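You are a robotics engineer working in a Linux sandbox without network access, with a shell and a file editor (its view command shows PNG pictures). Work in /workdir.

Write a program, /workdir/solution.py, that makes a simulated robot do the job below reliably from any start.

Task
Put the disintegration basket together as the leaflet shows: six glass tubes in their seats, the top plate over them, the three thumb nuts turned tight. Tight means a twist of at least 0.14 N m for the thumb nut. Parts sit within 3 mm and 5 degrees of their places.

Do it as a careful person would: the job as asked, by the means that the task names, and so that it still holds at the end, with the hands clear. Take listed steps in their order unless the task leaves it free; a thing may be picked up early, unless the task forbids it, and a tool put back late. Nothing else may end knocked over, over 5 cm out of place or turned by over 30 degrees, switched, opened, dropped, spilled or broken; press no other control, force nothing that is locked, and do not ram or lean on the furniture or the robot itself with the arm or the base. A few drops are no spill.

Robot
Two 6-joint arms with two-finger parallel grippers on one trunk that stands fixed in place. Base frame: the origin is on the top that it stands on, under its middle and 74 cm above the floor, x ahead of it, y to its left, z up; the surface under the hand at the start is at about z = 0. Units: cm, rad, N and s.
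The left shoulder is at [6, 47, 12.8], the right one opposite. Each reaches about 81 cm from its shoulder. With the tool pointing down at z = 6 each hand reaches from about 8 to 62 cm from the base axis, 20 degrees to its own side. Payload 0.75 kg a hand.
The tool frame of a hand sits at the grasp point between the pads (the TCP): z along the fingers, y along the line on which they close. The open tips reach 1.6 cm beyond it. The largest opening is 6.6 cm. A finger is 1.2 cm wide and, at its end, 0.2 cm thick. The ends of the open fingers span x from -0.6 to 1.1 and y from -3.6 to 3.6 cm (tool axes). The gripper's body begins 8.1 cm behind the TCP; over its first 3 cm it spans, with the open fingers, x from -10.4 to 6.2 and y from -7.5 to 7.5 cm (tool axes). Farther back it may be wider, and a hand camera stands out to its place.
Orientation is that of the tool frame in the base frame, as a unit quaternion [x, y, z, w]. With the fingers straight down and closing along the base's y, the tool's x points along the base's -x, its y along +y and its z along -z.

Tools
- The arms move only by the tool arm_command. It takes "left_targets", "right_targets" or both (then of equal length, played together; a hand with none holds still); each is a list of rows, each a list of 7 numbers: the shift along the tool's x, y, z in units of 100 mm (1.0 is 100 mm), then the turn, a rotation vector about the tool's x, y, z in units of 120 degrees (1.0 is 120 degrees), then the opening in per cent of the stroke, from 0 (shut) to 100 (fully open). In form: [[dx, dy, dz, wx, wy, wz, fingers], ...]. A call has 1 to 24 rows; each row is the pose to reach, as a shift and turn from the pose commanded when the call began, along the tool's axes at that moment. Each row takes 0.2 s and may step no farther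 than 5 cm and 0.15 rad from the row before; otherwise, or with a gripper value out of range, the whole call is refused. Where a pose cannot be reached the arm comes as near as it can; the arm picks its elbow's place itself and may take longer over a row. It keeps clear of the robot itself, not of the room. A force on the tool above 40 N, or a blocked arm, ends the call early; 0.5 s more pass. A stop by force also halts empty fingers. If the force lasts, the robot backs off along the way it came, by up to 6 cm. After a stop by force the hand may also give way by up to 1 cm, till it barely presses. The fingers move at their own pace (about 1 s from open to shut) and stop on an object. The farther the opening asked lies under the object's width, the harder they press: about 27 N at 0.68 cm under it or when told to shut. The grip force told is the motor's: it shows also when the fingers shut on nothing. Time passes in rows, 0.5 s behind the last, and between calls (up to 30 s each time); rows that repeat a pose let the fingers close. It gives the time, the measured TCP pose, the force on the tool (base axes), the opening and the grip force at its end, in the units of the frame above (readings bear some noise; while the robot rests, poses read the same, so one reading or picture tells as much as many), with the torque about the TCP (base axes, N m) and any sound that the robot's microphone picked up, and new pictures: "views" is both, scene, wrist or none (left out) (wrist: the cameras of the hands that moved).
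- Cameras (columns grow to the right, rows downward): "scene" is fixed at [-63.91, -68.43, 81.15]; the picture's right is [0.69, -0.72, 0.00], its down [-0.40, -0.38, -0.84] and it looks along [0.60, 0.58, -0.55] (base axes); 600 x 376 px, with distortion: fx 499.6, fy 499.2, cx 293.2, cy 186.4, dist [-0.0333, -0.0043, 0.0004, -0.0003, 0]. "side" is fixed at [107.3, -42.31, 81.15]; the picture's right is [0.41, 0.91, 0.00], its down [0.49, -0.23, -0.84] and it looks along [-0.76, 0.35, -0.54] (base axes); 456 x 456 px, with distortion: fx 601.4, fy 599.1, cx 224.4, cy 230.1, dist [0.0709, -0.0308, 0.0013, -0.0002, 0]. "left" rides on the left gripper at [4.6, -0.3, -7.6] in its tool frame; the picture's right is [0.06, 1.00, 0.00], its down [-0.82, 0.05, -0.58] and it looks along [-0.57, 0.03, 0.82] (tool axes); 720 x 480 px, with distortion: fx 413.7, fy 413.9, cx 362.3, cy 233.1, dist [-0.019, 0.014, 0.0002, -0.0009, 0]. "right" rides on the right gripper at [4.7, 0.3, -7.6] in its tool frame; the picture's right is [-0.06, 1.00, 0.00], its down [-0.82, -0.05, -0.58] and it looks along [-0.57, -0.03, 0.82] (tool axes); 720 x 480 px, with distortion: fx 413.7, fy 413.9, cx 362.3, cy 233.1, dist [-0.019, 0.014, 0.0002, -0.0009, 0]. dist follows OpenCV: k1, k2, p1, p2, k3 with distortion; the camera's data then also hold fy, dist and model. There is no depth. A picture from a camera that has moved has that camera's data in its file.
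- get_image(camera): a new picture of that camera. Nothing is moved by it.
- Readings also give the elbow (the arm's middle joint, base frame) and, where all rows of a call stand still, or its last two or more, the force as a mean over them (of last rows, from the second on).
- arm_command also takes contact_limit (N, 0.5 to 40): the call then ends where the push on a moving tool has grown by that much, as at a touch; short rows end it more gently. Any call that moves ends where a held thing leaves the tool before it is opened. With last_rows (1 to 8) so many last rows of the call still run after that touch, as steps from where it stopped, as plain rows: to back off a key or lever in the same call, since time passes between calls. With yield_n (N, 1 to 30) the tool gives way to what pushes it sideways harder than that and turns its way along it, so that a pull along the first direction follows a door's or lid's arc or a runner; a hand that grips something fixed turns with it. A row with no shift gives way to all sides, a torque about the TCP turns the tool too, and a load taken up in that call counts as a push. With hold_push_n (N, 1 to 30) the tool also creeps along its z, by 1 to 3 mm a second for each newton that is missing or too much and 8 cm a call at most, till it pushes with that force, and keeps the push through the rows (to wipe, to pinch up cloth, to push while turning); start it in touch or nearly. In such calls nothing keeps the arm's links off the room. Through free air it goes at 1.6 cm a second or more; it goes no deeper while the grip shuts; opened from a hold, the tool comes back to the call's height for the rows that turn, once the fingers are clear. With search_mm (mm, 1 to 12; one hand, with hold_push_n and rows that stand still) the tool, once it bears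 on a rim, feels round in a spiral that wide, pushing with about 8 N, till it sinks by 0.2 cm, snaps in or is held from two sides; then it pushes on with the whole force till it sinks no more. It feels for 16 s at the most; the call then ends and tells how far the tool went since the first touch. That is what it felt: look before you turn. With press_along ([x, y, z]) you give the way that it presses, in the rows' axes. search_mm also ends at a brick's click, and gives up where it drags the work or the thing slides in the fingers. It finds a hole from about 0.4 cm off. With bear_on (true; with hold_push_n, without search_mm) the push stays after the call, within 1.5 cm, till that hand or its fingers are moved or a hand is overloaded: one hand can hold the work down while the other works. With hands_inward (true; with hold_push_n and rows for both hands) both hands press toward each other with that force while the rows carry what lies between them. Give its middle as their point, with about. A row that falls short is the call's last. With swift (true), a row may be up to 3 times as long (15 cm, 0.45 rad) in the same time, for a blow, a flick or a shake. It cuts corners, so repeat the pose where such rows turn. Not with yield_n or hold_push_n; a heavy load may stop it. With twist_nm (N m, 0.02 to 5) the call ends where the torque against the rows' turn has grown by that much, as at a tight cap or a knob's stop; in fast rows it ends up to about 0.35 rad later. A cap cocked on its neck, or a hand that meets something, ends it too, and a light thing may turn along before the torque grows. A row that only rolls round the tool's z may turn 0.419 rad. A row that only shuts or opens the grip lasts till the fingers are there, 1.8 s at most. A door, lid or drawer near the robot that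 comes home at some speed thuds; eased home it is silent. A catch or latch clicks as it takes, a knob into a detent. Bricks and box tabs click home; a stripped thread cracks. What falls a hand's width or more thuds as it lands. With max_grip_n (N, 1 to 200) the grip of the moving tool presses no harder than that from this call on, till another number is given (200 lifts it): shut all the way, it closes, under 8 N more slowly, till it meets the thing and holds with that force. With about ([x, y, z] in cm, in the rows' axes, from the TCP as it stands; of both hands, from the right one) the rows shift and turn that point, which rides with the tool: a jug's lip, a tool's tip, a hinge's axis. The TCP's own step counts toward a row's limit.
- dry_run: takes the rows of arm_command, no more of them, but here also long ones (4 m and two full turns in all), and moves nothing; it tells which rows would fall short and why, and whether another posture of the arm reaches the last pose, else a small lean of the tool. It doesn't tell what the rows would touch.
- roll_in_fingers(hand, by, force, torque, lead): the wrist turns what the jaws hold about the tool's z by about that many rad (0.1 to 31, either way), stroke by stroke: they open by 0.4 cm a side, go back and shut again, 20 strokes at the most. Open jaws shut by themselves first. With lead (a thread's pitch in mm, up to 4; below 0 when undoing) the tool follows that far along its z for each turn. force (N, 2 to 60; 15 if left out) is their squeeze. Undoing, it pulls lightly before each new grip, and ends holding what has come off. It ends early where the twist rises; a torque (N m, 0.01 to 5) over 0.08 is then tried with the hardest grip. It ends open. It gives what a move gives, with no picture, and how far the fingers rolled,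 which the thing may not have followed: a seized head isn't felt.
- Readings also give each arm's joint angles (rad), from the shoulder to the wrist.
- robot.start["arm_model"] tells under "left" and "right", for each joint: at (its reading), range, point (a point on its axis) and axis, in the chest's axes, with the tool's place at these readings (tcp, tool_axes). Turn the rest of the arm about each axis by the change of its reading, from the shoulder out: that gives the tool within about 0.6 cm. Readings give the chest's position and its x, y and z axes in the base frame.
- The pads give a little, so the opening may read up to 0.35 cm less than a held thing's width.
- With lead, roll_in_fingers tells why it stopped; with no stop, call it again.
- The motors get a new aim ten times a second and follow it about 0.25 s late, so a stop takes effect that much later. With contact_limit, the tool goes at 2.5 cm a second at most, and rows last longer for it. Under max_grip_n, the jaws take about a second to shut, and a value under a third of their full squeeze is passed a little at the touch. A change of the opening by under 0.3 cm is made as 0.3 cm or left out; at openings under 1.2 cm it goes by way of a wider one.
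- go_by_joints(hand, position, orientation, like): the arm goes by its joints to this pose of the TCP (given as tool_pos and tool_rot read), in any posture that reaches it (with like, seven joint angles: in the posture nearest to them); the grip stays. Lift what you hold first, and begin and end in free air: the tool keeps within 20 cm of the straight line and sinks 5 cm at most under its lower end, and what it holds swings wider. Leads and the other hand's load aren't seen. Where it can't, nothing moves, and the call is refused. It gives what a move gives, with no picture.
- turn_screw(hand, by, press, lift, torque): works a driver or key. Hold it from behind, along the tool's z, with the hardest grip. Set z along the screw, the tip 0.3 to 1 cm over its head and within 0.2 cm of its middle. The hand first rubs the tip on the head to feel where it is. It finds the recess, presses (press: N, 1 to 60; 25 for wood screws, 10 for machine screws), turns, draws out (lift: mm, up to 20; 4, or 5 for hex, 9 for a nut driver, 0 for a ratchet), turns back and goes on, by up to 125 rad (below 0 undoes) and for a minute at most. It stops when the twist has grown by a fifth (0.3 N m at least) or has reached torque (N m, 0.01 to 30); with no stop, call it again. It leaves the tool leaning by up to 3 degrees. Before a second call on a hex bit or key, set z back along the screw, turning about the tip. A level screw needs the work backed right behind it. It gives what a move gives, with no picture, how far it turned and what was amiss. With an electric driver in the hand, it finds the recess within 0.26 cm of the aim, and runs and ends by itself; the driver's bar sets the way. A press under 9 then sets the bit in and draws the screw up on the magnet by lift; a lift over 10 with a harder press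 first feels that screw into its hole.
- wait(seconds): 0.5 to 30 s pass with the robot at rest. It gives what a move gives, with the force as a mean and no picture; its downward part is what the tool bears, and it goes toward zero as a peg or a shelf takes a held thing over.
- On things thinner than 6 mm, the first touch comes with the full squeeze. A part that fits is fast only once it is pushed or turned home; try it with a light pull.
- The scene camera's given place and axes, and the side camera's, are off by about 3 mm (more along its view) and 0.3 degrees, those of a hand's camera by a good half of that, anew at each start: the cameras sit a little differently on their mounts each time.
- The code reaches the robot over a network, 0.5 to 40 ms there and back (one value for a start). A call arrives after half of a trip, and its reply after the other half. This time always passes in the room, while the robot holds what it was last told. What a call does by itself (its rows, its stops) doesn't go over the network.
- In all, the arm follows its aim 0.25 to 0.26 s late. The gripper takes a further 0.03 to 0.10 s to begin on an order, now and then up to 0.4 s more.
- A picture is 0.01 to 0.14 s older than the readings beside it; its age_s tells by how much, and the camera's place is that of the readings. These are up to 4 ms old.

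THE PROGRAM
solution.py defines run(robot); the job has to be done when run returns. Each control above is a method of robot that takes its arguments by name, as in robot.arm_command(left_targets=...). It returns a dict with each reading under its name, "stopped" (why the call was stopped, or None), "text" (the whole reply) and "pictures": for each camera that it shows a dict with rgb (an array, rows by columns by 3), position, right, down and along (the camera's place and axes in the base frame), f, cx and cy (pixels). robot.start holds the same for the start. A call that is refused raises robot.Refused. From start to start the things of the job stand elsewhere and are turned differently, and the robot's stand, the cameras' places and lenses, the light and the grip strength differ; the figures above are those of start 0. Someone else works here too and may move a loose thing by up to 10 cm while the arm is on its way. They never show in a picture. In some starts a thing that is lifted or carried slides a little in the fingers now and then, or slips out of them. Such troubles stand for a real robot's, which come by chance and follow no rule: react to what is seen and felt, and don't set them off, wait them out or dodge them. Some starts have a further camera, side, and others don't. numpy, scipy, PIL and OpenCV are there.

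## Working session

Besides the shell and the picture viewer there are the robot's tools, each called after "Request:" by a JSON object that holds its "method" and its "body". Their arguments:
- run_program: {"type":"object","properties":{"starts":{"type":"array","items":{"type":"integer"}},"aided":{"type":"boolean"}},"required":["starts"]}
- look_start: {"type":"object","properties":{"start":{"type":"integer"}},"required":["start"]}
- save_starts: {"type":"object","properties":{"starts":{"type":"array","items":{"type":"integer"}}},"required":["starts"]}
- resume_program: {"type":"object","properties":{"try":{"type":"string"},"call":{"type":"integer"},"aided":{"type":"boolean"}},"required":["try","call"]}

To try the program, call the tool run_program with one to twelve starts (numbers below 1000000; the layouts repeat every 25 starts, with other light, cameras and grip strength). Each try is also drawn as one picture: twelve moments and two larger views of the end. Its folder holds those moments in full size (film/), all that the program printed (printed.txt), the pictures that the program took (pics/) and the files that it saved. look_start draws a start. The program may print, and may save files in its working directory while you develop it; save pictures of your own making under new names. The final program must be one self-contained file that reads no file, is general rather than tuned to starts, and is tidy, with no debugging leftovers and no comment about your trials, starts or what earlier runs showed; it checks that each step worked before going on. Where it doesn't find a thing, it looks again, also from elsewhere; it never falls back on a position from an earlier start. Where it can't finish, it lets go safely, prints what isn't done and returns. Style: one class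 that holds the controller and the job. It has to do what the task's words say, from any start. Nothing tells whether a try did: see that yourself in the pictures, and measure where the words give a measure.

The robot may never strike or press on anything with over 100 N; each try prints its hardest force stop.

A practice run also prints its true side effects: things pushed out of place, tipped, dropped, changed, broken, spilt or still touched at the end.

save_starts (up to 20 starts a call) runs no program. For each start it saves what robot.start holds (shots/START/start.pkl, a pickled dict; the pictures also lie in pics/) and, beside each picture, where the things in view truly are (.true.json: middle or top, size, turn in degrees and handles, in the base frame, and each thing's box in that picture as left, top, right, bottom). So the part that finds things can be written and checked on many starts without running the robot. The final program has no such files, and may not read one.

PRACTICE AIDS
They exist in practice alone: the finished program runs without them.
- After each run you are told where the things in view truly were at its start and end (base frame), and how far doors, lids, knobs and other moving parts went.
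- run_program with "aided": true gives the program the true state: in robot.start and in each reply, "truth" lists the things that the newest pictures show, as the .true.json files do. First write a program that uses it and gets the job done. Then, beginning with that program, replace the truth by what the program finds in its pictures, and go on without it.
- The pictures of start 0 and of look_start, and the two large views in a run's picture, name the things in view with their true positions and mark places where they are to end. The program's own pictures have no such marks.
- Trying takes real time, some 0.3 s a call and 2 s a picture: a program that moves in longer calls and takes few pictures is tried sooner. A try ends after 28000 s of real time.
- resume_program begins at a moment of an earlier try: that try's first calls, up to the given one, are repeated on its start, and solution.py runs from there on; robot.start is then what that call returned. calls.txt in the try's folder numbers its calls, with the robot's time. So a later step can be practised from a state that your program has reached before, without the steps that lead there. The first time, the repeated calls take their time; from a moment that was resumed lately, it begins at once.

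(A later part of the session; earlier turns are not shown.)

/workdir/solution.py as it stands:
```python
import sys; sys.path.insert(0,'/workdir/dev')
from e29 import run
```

```bash
cd /workdir; ls; wc -l src/*.py; cat dev/build.sh dev/use.sh dev/ed.py
```

```text
bak
dev
pics
runs
shots
solution.py
src
start0
v
  202 src/p1_geometry.py
  118 src/p2_space.py
  371 src/p3_vision.py
  260 src/p4_finding.py
   34 src/p4z_grips.py
  351 src/p5_control.py
  211 src/p6_seeing.py
  177 src/p7_handling.py
  247 src/p8_job.py
 1971 total
#!/bin/bash
cd /workdir; cat src/p*.py > dev/main.py; python3 -c "import ast;ast.parse(open('dev/main.py').read())"
#!/bin/bash
cd /workdir; dev/build.sh; printf "import sys; sys.path.insert(0,'/workdir/dev')\nfrom $1 import run\n" > solution.py
def sub(f,a,b,n=1):
    f=f if '/' in f else __import__('glob').glob('/workdir/src/'+f+'_*.py')[0]
    s=open(f).read(); assert s.count(a)>=1,(f,a); assert n==0 or s.count(a)==1,('many',f,a); open(f,'w').write(s.replace(a,b))
def between(f,a,b,new):
    """replace from the start of a up to (not including) b"""
    f=f if '/' in f else __import__('glob').glob('/workdir/src/'+f+'_*.py')[0]
    s=open(f).read(); assert s.count(a)==1,(f,a,s.count(a)); i=s.index(a); k=s.index(b,i+len(a)) if b else len(s); open(f,'w').write(s[:i]+new+s[k:])
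```

```bash
cd /workdir; cat src/p8*.py
```

```text
    # ----------------------------------------------------------------------------- the steps

    def reach_excess(self, spot):
        """How much farther the spot lies than both arms reach with ease."""
        return max(norm((spot - self.shoulder(hand))[:2]) for hand in HANDS) - 50

    def centre_basket(self):
        """Bring the basket to where both arms reach all of it."""
        basket = self.basket
        here = basket.pose[:3, 3]
        solids = self.things(basket)
        spots = [np.array([x, y, here[2]]) for x in np.arange(15, 25) for y in np.arange(-4, 4.1, 0.5)]
        for spot in sorted(spots, key=lambda p: max(self.reach_excess(p), 0) + 0.1 * norm(p - here) + 0.15 * abs(p[0] - 18)):
            way = [shifted(basket.pose, share * (spot - here)) for share in np.linspace(0, 1, 9)]
            rooms = [distances(apply(T, PART_SKIN['basket']), solids).min() for T in way]
            if rooms[-1] > 1.2 and min(rooms) >= min(rooms[0] - 0.1, 0.6):
                return self.park(self.shift_basket(way[-1]))
        raise Trouble('there is no room for the basket')

    def insert_tube(self, tube, grip):
        """Take a standing tube to a free seat."""
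        hand, basket = grip.hand, self.basket
        self.park(other_hand(hand))
        self.take(tube, grip, 2 * TUBE_R - 0.14)
        closing = heading(tube.held[1, :3])
        places = [Record(seat=k, offset=flat_pose(*polar(a, SEAT_RING, SEAT_FLOOR), a - closing + half + aside),
                         cost=-0.3 * norm((seat_pose(basket, k)[:3, 3] - self.shoulder(hand))[:2]))
                  for k, a in enumerate(SEAT_ANGLES) if k not in basket.filled
                  for half in (0, np.pi) for aside in (0, 0.1, -0.1, 0.2, -0.2)]
        place = self.mate(hand, places, 9.4, FRAME_TOP - SEAT_FLOOR, 0)
        self.forget(tube)
        basket.filled.add(place.seat)
        view = self.look(hand)
        self.relocate(basket, view)
        if tube_in_seat(view, basket, place.seat) < 0.5:
            basket.filled.remove(place.seat)
            raise Trouble('a tube does not stand in its seat')

    def stand_tube(self, tube):
        """Look closely at a lying tube and stand it on the table."""
        middle = apply(tube.pose, TUBE_L / 2 * Z)
        hand = self.nearer_hand(middle)
        self.park(other_hand(hand))
        side = np.sign(self.shoulder(hand)[1])
        views = [view for swing, pitch in ((0, 0.1), (0.6, -0.45)) if (view := self.observe(hand, middle, 20, swing * side, pitch))]
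        if views:
            self.relocate(tube, views[0])
            tube.pose = fit_model(views, tube.pose, tube_edges, (9, 6, 4, 3), (0.15, 0.15, 0.001, 1, 1, 1)).pose
        grips = [grip for way in (1, -1) for grip in tipping_grips(
            tube, way * Z, TUBE_L / 2 + way * np.array([0.3, 1.5, 2.7]), (0.8, 0.45), (3.9, 3.2))]
        self.take(tube, self.best(hand, grips), 2 * TUBE_R - 0.14)
        self.set_down(hand)
        tube.pose = pose(None, self.surface(apply(tube.pose, TUBE_L / 2 * Z)))

    def standing_grips(self, tube):
        return self.grips_from_above(self.nearer_hand(tube.pose[:3, 3]), tube.pose @ pose(None, TUBE_L * Z), 1.5, (3.9, 3.3))

    def next_tube(self):
        tubes = self.loose('tube')
        lying = [tube for tube in tubes if tube.pose[2, 2] < 0.9]
        on_frame = [tube for tube in lying if distances(tube_axis(tube.pose), part_solids(self.basket)).min() < TUBE_R + 0.3]
        standing = [(grip, tube) for tube in tubes if tube.pose[2, 2] >= 0.9 for grip in self.standing_grips(tube)[:1]]
        if on_frame:
            self.stand_tube(on_frame[0])
        elif self.reach_excess(self.basket.pose[:3, 3]) > 1.5:
            self.centre_basket()
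        elif standing:
            grip, tube = min(standing, key=lambda pair: pair[0].cost)
            self.insert_tube(tube, grip)
        elif lying:
            self.stand_tube(lying[self.random.integers(len(lying))])
        else:
            raise Trouble('a tube was not found')

    def put_plate_on(self):
        if not self.loose('plate'):
            raise Trouble('the top plate was not found')
        plate = self.loose('plate')[0]
        hand = self.nearer_hand(plate.pose[:3, 3])
        self.park(other_hand(hand))
        grips = self.grips_from_above(hand, plate.pose @ pose(None, STEM_TOP * Z), 2.2, [3.2])
        self.take(plate, self.best(hand, grips), 2 * STEM_R - 0.13)
        self.mate(hand, [Record(offset=flat_pose(0, 0, SHOULDER, a), cost=0) for a in POST_ANGLES - np.pi / 2], 2.3, POST_TOP - SHOULDER, 0)
        self.forget(plate)
        self.basket.capped = True
        self.relocate(self.basket, self.look(hand))

    def next_nut(self):
        """Look closely at a nut; put it on a stud if it is upright, or else give it a quarter turn."""
        if not self.loose('nut'):
            raise Trouble('a nut was not found')
        nut = max(self.loose('nut'), key=lambda nut: nut.merit)
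        spot = self.surface(apply(nut.pose, 0.8 * Z))
        hand = self.nearer_hand(spot)
        self.park(other_hand(hand))
        side, views, fit = -np.sign(self.shoulder(hand)[1]), [], None
        for swing, pitch in ((0, 0), (1.3, 0), (-0.6, -0.4)):
            if view := self.observe(hand, spot + 0.6 * Z, 16, swing * side, pitch, 0.35):
                views.append(view)
                fit = fit_nut(views, spot, nut.expected)
                if fit and fit.pose[2, 2] > 0.9 and fit.score > 0.88:
                    break
        if fit is None:
            self.blanks.append(spot)
            return self.forget(nut)
        nut.pose, nut.merit = fit.pose, 9
        if nut.pose[2, 2] > 0.9:
            return self.put_nut_on(hand, nut)
        ups = [polar(a) for a in np.radians(np.arange(0, 360, 20))] if nut.pose[2, 2] < -0.9 else [Z]
        grips = [grip for up in ups for grip in tipping_grips(nut, up, [0.8], (0.45, 0.25), (3.4, 2.8))]
        self.take(nut, self.best(hand, grips), 2 * NUT_R - 0.14)
        self.set_down(hand)
        nut.expected = nut.pose[:3, 2]

    def put_nut_on(self, hand, nut):
        basket = self.basket
        grips = self.grips_from_above(hand, nut.pose @ pose(None, NUT_H * Z), 0.9, (3.4, 2.8), 0.2)
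        self.take(nut, self.best(hand, grips), 2 * NUT_R - 0.14)
        facing = heading(-nut.held[0, :3])
        place = self.mate(hand, [
            Record(stud=k, offset=flat_pose(*polar(a, POST_RING, TUBE_TOP), a + np.pi + aside - facing), cost=abs(aside))
            for k, a in enumerate(POST_ANGLES) if k not in basket.nuts for aside in (0, 0.5, -0.5)], 1.7, POST_TOP - TUBE_TOP, 0.45)
        self.forget(nut)
        basket.nuts.add(place.stud)
        view = self.look(hand)
        self.relocate(basket, view)
        if nut_on_stud(view, basket, place.stud).score < 0.6:
            raise Trouble('a nut does not sit on its stud')

    def fork_plan(self, stud, place):
        """The roomiest way to work on this nut with the basket standing at place, or None.

        One hand turns the nut. The basket would spin along, so the other hand makes a fork round a second stud.
        """
        basket, plans = Record(pose=place), []
        nut = stud_pose(basket, stud)[:3, 3]
        solids = [TABLE] + self.things(self.basket)
        for hand in HANDS:
            helper = other_hand(hand)
            rolls = [self.solve(hand, over_nut(basket, stud, roll)) for roll in np.linspace(-SWING, SWING, 5)]
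            if any(q is None for q in rolls) or abs(rolls[0][5] - rolls[-1][5]) > np.pi:
                continue
            for second, tilt, aside in itertools.product({0, 1, 2} - {stud}, (1.12, 1.0), np.linspace(-0.36, 0.36, 7)):
                post = stud_pose(basket, second)[:3, 3]
                fork = pose(downward(heading(nut - post) + aside, -tilt), post + 0.95 * Z) @ pose(None, (-PAD_X, 0, -1.15))
                way = [self.solve(helper, fork @ pose(None, -back * Z)) for back in (0, 2, 4)]
                if any(q is None for q in way) or (room := self.room(helper, way, hand_points(3.4), solids)) < 0.3:
                    continue
                beside_it = arm_solids(self.arms[helper].chain, way[0] + self.arms[helper].offsets, 2.2)
                room = min(room, self.room(hand, rolls, hand_points(2.8), solids + beside_it), 10 * min(q[4] - 0.35 for q in way))
                plans.append(Record(hand=hand, second=second, place=place, pose=fork, hover=way[-1], room=room,
                                    merit=min(room, 2.0) - abs(aside)))
        return max((plan for plan in plans if plan.room > 0), key=lambda plan: plan.merit, default=None)

    def centre_on_nut(self, hand, stud, lift=0.0, across=0.05):
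        """Bring the open fingers round the nut, ready for a stroke; gives the nut's height over the plate."""
        basket, arm = self.basket, self.arms[hand]
        home = stud_pose(basket, stud)
        fit = locate(self.look(hand), [shifted(home, height * Z) for height in (0.05, 0.4)], nut_edges,
                     square_grid(1.5, 0.05), (0.01, 0.01, 0.001, 0.3, 0.3, 0.3))
        if fit.score < 0.7:
            raise Trouble('a nut is not seen on its stud')
        basket.pose = shifted(basket.pose, (fit.pose - home)[:3, 3] * (1, 1, 0))
        self.settle(hand, over_nut(basket, stud, SWING) @ pose(None, (-across, 0, -lift)), 0.12, (0, 0, TIP), 0.12)
        self.send(hand, [self.resting_aim(hand, arm.q)])
        return (fit.pose - home)[2, 3]

    def tighten(self, stud):
        """Screw a nut down and twist it tight, while the other hand keeps the basket from spinning."""
        basket = self.basket
        plan = self.fork_plan(stud, basket.pose)
        if plan is None or plan.room < 0.8:
            plans = [(plan, yaw) for yaw in np.radians(np.arange(-170, 171, 10))
                     if (plan := self.fork_plan(stud, basket.pose @ flat_pose(0, 0, 0, yaw)))]
            if not plans:
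                return self.centre_basket()
            self.shift_basket(max(plans, key=lambda pair: pair[0].merit - 0.2 * abs(pair[1]))[0].place)
            plan = self.fork_plan(stud, basket.pose)
            if plan is None:
                raise Trouble('there is no room for both hands')
        hand, helper = plan.hand, other_hand(plan.hand)
        self.park(hand)
        self.travel(helper, plan.hover, 3.4)
        self.settle(helper, plan.pose @ pose(None, -3 * Z), 0.15, (0, 0, TIP))
        self.settle(helper, plan.pose, 0.1, (0, 0, TIP), 0.1)
        self.grip(helper, 2 * (NUT_R if plan.second in basket.nuts else STUD_R) + 0.25)
        self.travel(hand, self.solve(hand, shifted(over_nut(basket, stud, SWING), 3.5 * Z)), 2.8)
        self.centre_on_nut(hand, stud, 1.8)
        self.screw(hand, stud, self.solve(helper, plan.pose, self.arms[helper].q, 0.0))
        basket.tight.add(stud)
        self.let_go(hand, 1.0, 5.0)
        self.relocate(basket, self.look(hand))
        self.park(hand)
        self.let_go(helper, 1.2)
        self.park(helper)

    def screw(self, hand, stud, fork):
        pass

    def next_step(self):
        basket = self.basket
        if len(basket.filled) < 6:
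            self.next_tube()
        elif not basket.capped:
            self.put_plate_on()
        elif basket.nuts - basket.tight:
            self.tighten(min(basket.nuts - basket.tight))
        else:
            self.next_nut()

    def recover(self):
        """Put down what the hands hold, and take them out of the way."""
        for hand, arm in self.arms.items():
            if arm.load and abs(arm.opening - arm.load.width) < 0.25:
                with suppress(Trouble):
                    self.move(hand, shifted(self.tool(hand), 1.5 * Z))
                    self.set_down(hand)
            with suppress(Trouble):
                if arm.load or self.room(hand, [arm.q], self.skin(hand), self.obstacles(hand)) < 0.5:
                    self.let_go(hand)
        for hand in HANDS:
            with suppress(Trouble):
                self.park(hand)

    def assemble(self):
        for attempt in range(12):
            try:
                if self.basket is None:
                    for hand in HANDS:
                        self.travel(hand, self.home(hand), STROKE)
                    self.calibrate()
                    self.survey(False)
                else:
                    self.survey(True)
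                while len(self.basket.tight) < 3:
                    self.next_step()
                for hand in HANDS:
                    self.park(hand)
                return
            except Trouble as trouble:
                print('Looking again:', trouble)
                self.recover()


def run(robot):
    BasketJob(robot).assemble()
```

```bash
cd /workdir; cat src/p5*.py
```

```text
# ------------------------------------------------------------------------------------ the job

CLEAR_Z, SWING = 9.3, 0.8
ALL_ROUND = np.radians(np.arange(0, 360, 15))
UNEXPLORED = [block(pose(), (-12, -44, 0), (38, 44, 10))]
SURVEY = ((20, 3, 0), (26, 13, 0), (29, 25, 0), (27, 38, 0), (18, 24, 1.4), (15, 33, 0), (2, 32, 0), (0, 21, 0), (12, 14, 0))
SLACK = {'tube': (0.02, 0.02, 0.001, 0.3, 0.3, 0.1), 'nut': (0.01, 0.01, 0.001, 0.3, 0.3, 0.03),
         'plate': (0.05, 0.05, 0.2, 1, 1, 0.3), 'basket': (0.003, 0.003, 0.2, 1, 1, 0.2)}


def other_hand(hand):
    return HANDS[1 - HANDS.index(hand)]


class Trouble(Exception):
    """A step did not work and has to be tried afresh."""


class BasketJob:
    """The controller of both arms, and the job."""

    def __init__(self, robot):
        self.robot = robot
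        start = robot.start
        self.arms = {}
        for hand in HANDS:
            chain = make_chain(start['arm_model'][hand], np.array(start['chest position']))
            seen = make_view(start['pictures'][hand] if hand in start['pictures']
                             else robot.get_image(camera=hand)['pictures'][hand])
            self.arms[hand] = Record(
                chain=chain, q=chain.at.copy(), bias=np.zeros(6), fingers=STROKE, load=None, in_step=False,
                given_mount=inv(chain.tool) @ seen.pose, offsets=np.zeros(6), mount_error=np.zeros(6), tip_seen=None)
        self.note(start)
        for arm in self.arms.values():
            arm.aim = arm.q - SAG * gravity_load(arm.chain, arm.q)
        self.random = np.random.default_rng(0)
        self.basket = None
        self.parts, self.boards, self.blanks = [], [], []
        self.leaflet = leaflet_solids(flat_pose(30, 0, 0), 64)
        self.unexplored = UNEXPLORED

    # ------------------------------------------------------------------------------ the arms

    def note(self, reply):
        """Take the readings of a reply."""
        for hand, arm in self.arms.items():
            q = np.array(reply[hand + '_joint angles'])[JOINTS]
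            T, axes, points = forward(arm.chain, q)
            J = jacobian(T, axes, points)[3:]
            arm.q = q + J.T @ np.linalg.solve(J @ J.T + 100 * np.eye(3), reply[hand + '_tool_pos'] - T[:3, 3])
            arm.opening = reply[hand + '_opening']
            arm.force = np.array(reply[hand + '_contact_force'])
            arm.twist = -T[:3, 2] @ reply[hand + '_ft_torque']
        return reply

    def tool(self, hand, q=None):
        """The calibrated pose of the tool."""
        arm = self.arms[hand]
        return forward(arm.chain, (arm.q if q is None else q) + arm.offsets)[0]

    def mount(self, hand):
        """The calibrated pose of the hand's camera in the tool frame."""
        arm = self.arms[hand]
        return arm.given_mount @ nudge(arm.mount_error)

    def shoulder(self, hand):
        return self.arms[hand].chain.points[1]

    def outward(self, hand, point):
        """The heading from the arm's shoulder to the point."""
        return heading(np.asarray(point)[:2] - self.shoulder(hand)[:2])

    def nearer_hand(self, point):
        return min(HANDS, key=lambda hand: norm((point - self.shoulder(hand))[:2]))

    def solve(self, hand, T, seed=None, spare=0.1):
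        """Joint readings at which the tool has the pose T, with spare angle to limits and stretched joints, or None."""
        arm = self.arms[hand]
        q = posture(arm.chain, T) if seed is None else inverse(arm.chain, T, seed + arm.offsets)
        if q is None:
            return None
        q = q - arm.offsets
        low = np.maximum(arm.chain.limits[:, 0], (-9, -9, 0.2, -2.3, 0.2, -9))
        high = np.minimum(arm.chain.limits[:, 1], (9, 9, 9, 2.3, 9, 9))
        return q if (q > low + spare).all() and (q < high - spare).all() else None

    def line(self, hand, goal, step=1.0, start=None):
        """Joint readings along the straight way to goal, or None where the arm cannot follow it."""
        q = self.arms[hand].q if start is None else start
        begin = self.tool(hand, q)
        way = difference(goal, begin)
        count = int(max(norm(way[3:]) / step, norm(way[:3]) / 0.1)) + 1
        path = []
        for k in range(1, count + 1):
            ahead = self.solve(hand, blend(begin, goal, k / count), q, 0.0)
            if ahead is None or np.abs(ahead - q).max() > 0.6:
                return None
            path.append(q := ahead)
        return path

    def sweep(self, hand, start, goal, step=3.0):
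        """Joint readings along the straight way in joint space."""
        coarse = [self.tool(hand, start + s * (goal - start)) for s in np.linspace(0, 1, 7)]
        ways = np.array([difference(b, a) for a, b in zip(coarse, coarse[1:])])
        count = int(6 * max(norm(ways[:, 3:], axis=1).max() / step, norm(ways[:, :3], axis=1).max() / 0.125)) + 1
        return [start + (goal - start) * k / count for k in range(1, count + 1)]

    def resting_aim(self, hand, q):
        """The motors' aim that holds the arm at q with no friction at work."""
        arm = self.arms[hand]
        return q + arm.bias - SAG * gravity_load(arm.chain, q)

    def follow(self, hand, path, learn=True, **options):
        """Drive through a list of joint readings, leading each joint by its sag and friction."""
        arm = self.arms[hand]
        aims, q, aim = [], arm.q, arm.aim
        sense = np.zeros(6)
        for ahead in path:
            moving = np.abs(ahead - q) > 0.0007
            sense = np.where(moving, np.sign(ahead - q), sense)
            aim = np.where(sense != 0, self.resting_aim(hand, ahead) + sense * DEAD_BAND, aim)
            aims.append(aim)
            q = np.where(moving, ahead, q)
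        self.send(hand, aims + [aim], **options)
        if learn:
            arm.bias = np.clip(arm.bias + np.where(sense != 0, 0.6 * np.clip(path[-1] - arm.q, -0.03, 0.03), 0), -0.05, 0.05)

    def send(self, hand, aims, **options):
        """Send motor aims as rows of arm_command."""
        arm = self.arms[hand]
        begin = last = forward(arm.chain, arm.aim)[0]
        steps = []
        for aim in aims:
            goal = forward(arm.chain, aim)[0]
            way = difference(goal, last)
            count = int(max(norm(way[3:]) / 4.8, norm(way[:3]) / 0.145)) + 1
            steps += [blend(last, goal, k / count) for k in range(1, count + 1)]
            last = goal
        arm.aim = aims[-1]
        for first in range(0, len(steps), 24):
            moves = [inv(begin) @ T for T in steps[first:first + 24]]
            self.command(hand, [(M, arm.fingers) for M in moves], **options)
            begin = begin @ moves[-1]

    def command(self, hand, moves, **options):
        """One call of arm_command; each move is a pose in the tool frame and an opening."""
        arm = self.arms[hand]
        rows = [[*map(float, np.r_[M[:3, 3] / 10, turn_vector(M[:3, :3]) / np.radians(120), 100 * width / STROKE])]
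                for M, width in moves]
        try:
            stopped = self.note(self.robot.arm_command(**{hand + '_targets': rows}, **options))['stopped']
        except self.robot.Refused as refusal:
            stopped = str(refusal)
        if stopped:
            arm.aim, arm.in_step = arm.q.copy(), False
            raise Trouble(stopped)

    def jump(self, hand, q):
        """Go by joints to these readings; this also makes the motors' aim known exactly."""
        arm = self.arms[hand]
        aim = q - SAG * gravity_load(arm.chain, q) + np.sign(q - arm.q) * DEAD_BAND
        T = forward(arm.chain, aim)[0]
        try:
            reply = self.note(self.robot.go_by_joints(
                hand=hand, position=T[:3, 3].tolist(), orientation=Rotation.from_matrix(T[:3, :3]).as_quat().tolist(),
                like=np.insert(aim, 2, 0.0).tolist()))
        except self.robot.Refused:
            return
        arm.in_step = not reply['stopped']
        arm.aim, arm.bias = aim if arm.in_step else arm.q.copy(), np.zeros(6)

    def move(self, hand, goal, step=1.0, **options):
        """Move the tool straight to a pose."""
        path = self.line(hand, goal, step)
        if path is None:
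            raise Trouble('a pose is out of reach')
        self.follow(hand, path, **options)

    def settle(self, hand, goal, within=0.05, point=(0, 0, 0), height=0.15, tries=7):
        """Move to a pose and correct until the given point of the tool lies close to its place."""
        for _ in range(tries):
            now = self.tool(hand)
            miss = apply(goal, point) - apply(now, point)
            if norm(miss[:2]) < within and abs(miss[2]) < height and norm(difference(goal, now)[:3]) < 0.015:
                break
            self.move(hand, goal)
            within *= 1.1

    def steady(self, hand, q):
        """Work against the slow creep of an arm that is to stay in the posture q."""
        arm = self.arms[hand]
        if norm(difference(self.tool(hand, q), self.tool(hand))[3:]) > 0.12:
            self.send(hand, [arm.aim + 0.7 * (q - arm.q)])

    def joint_steps(self, hand, goal, point):
        """The steps of waist, shoulder, wrist and roll that bring a point of the tool, and its heading, to those of goal.

        Also gives how far the step of each joint takes the point.
        """
        arm = self.arms[hand]
        T, axes, points = forward(arm.chain, arm.q + arm.offsets)
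        J = jacobian(T @ pose(None, point), axes, points)[2:] * (1, 1, 0, 0, 1, 1)
        steps = np.linalg.lstsq(J, difference(goal @ pose(None, point), T @ pose(None, point))[2:])[0]
        return steps, (J[1:] * steps).T

    def sink(self, hand, goal, point, depth):
        """Lower a point of the tool through its place in goal and on by depth; gives how far below that place it got.

        The point is lined up first. Then the shoulder alone moves, since each joint that moves adds scatter.
        """
        arm = self.arms[hand]
        eased = False
        for attempt in range(14):
            steps, ways = self.joint_steps(hand, goal, point)
            if norm(ways[0] + ways[4]) > 0.04 + 0.02 * eased + 0.005 * attempt or abs(steps[5] - steps[0]) > 0.008:
                self.follow(hand, [arm.q + steps * (1, 0, 0, 0, 1, 1)])
                eased = False
            elif eased:
                break
            else:
                self.send(hand, [np.where(SHOULDER_JOINT, arm.aim, self.resting_aim(hand, arm.q))] * 2)
                eased = True
        level, angle = apply(goal, point)[2], arm.q[1] + steps[1]
        for down in np.arange(0.3, depth + 0.5, 0.25):
            lower = np.where(SHOULDER_JOINT, angle - down * steps[1] / ways[1, 2], arm.q)
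            self.send(hand, [np.where(SHOULDER_JOINT, self.resting_aim(hand, lower) + DEAD_BAND, arm.aim)] * 2)
            sunk = level - apply(self.tool(hand), point)[2]
            if sunk > depth - 0.1 or down - sunk > 0.45:
                break
        return sunk

    def grip(self, hand, width, **options):
        """Set the fingers to a width, with the arm at ease so that it does not creep; gives the opening reached."""
        arm = self.arms[hand]
        self.send(hand, [self.resting_aim(hand, arm.q)])
        arm.fingers = float(np.clip(width, 0, STROKE))
        self.command(hand, [(np.eye(4), arm.fingers)] * 3, **options)
        return arm.opening

    def roll(self, hand, angle, width, rest=0, **options):
        """Set the fingers to a width, then turn the tool about its own z by the last joint alone."""
        arm = self.arms[hand]
        turns = np.linspace(0, angle, int(np.ceil(abs(angle) / 0.41)) + 1)
        arm.aim = inverse(arm.chain, forward(arm.chain, arm.aim)[0] @ flat_pose(0, 0, 0, angle), arm.aim + np.eye(6)[5] * angle)
        arm.fingers = width
        self.command(hand, [(flat_pose(0, 0, 0, part), width) for part in [*turns] + [angle] * rest], **options)

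    # ------------------------------------------------------------------------- keeping clear

    def fixtures(self):
        """What stands on the table other than the parts."""
        bases = [flat_pose(*self.shoulder(hand)[:2], 0) for hand in HANDS]
        return MAST + self.leaflet + [cylinder(base, *size) for base in bases for size in ((11.0, 0, 2.5), (7.5, 0, 16))]

    def things(self, skip=None):
        """The solids of all that stands on the table, but for the part skip and what the hands hold."""
        left_out = [skip] + [arm.load for arm in self.arms.values()]
        parts = [part for part in self.parts if not any(part is other for other in left_out)]
        return self.fixtures() + self.boards + [solid for part in parts for solid in part_solids(part)]

    def obstacles(self, hand, skip=None):
        """The solids that this hand has to keep clear of."""
        other = self.arms[other_hand(hand)]
        return [TABLE] + self.unexplored + self.things(skip) + arm_solids(other.chain, other.q + other.offsets, other.opening)

    def skin(self, hand, opening=None):
        """The points of the hand and of its load, in tool axes, with the room that each needs."""
        arm = self.arms[hand]
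        points = hand_points(max(arm.opening, arm.fingers) if opening is None else opening)
        if arm.load is None:
            return points
        carried = apply(arm.load.held, PART_SKIN[arm.load.kind])
        return np.vstack([points, np.c_[carried, np.full(len(carried), 0.4)]])

    def room(self, hand, postures, skin, solids):
        """The least spare room that hand and forearm have in these postures."""
        arm = self.arms[hand]
        points, needs = [], []
        for q in postures:
            T, _, joints = forward(arm.chain, q + arm.offsets)
            points += [apply(T, skin[:, :3]), np.linspace(joints[2], joints[4], 8)]
            needs += [skin[:, 3], np.full(8, 5.0)]
        return (distances(np.vstack(points), solids) - np.concatenate(needs)).min()

    def route(self, hand, goal):
        """A clear way to the posture goal as a list of joint readings, or None.

        It leads over the tops of all parts where it can, since one may have been moved since it was seen.
        """
        start = self.arms[hand].q
        skin, solids = self.skin(hand), self.obstacles(hand)
        ends = [min(0.5, self.room(hand, [q], skin, solids) - 0.1) for q in (start, goal)]
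        far = norm(difference(self.tool(hand, goal), self.tool(hand)) * (6, 6, 6, 1, 1, 0)) > 4
        first, last = (far * max(0, CLEAR_Z + 0.7 - apply(self.tool(hand, q), skin[:, :3])[:, 2].min()) for q in (start, goal))

        def raised(q, height):
            T = self.tool(hand, q)
            inward = polar(self.outward(hand, T[:3, 3]), -1.0)
            tries = (self.solve(hand, shifted(T, height * (Z + back * inward)), q) for back in (0, 0.4, 0.8))
            return next((found for found in tries if found is not None), None) if height else q

        def detours():
            for more in (0, 3, 7, 12):
                yield [raised(start, first + more), raised(goal, last + more)]
            for height in (0, 4, 8):
                yield from ([raised(start, height)], [raised(goal, height)], [raised(start, height), raised(goal, height)])
            home = self.home(hand)
            yield from ([raised(start, a), home, raised(goal, b)] for a in (first + 2, 0) for b in (last + 2, 0))
            for _ in range(25):
                middle = (start + goal + home) / 3 + self.random.normal(0, (0.3, 0.2, 0.2, 0.4, 0.2, 0.8))
                yield [raised(start, 5), self.solve(hand, self.tool(hand, middle), middle), raised(goal, 5)]

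        for vias in detours():
            if any(via is None for via in vias):
                continue
            stops = [start, *(via for via in vias if via is not start and via is not goal), goal]
            legs = list(zip(stops, stops[1:]))
            needs = [min([0.5] + ends[:1] * (a is start) + ends[1:] * (b is goal)) for a, b in legs]
            if all(self.room(hand, self.sweep(hand, a, b, 1.5), skin, solids) >= need for (a, b), need in zip(legs, needs)):
                return [q for a, b in legs for q in self.sweep(hand, a, b) + [b]][:-1]
        return None

    def travel(self, hand, goal, opening=None):
        """Go to a posture round all that is known to stand in the way."""
        arm = self.arms[hand]
        if opening is not None:
            arm.fingers = opening
        path = None if goal is None else self.route(hand, goal)
        if path is None:
            raise Trouble('there is no clear way for the arm')
        self.follow(hand, path)
        if not arm.in_step and self.room(hand, [goal], self.skin(hand), self.obstacles(hand)) > 1.0:
            self.jump(hand, goal)

    def home(self, hand):
        """The posture in which the arm waits, high over its own side."""
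        shoulder = self.shoulder(hand)
        way = -np.sign(shoulder[1]) * 0.75
        return self.solve(hand, pose(downward(way), (*(shoulder + polar(way, 19))[:2], 27)))

    def park(self, hand):
        if np.abs(self.arms[hand].q - self.home(hand)).max() > 0.15:
            self.travel(hand, self.home(hand))

    def effort(self, hand, q):
        """How far the posture is from the present one and from easy ones."""
        return (0.3 * norm(q - self.arms[hand].q) + 0.3 * abs(q[3]) + 0.15 * abs(q[5])
                + 3 * max(0.6 - q[2], 0) + 3 * max(0.7 - q[4], 0))
```

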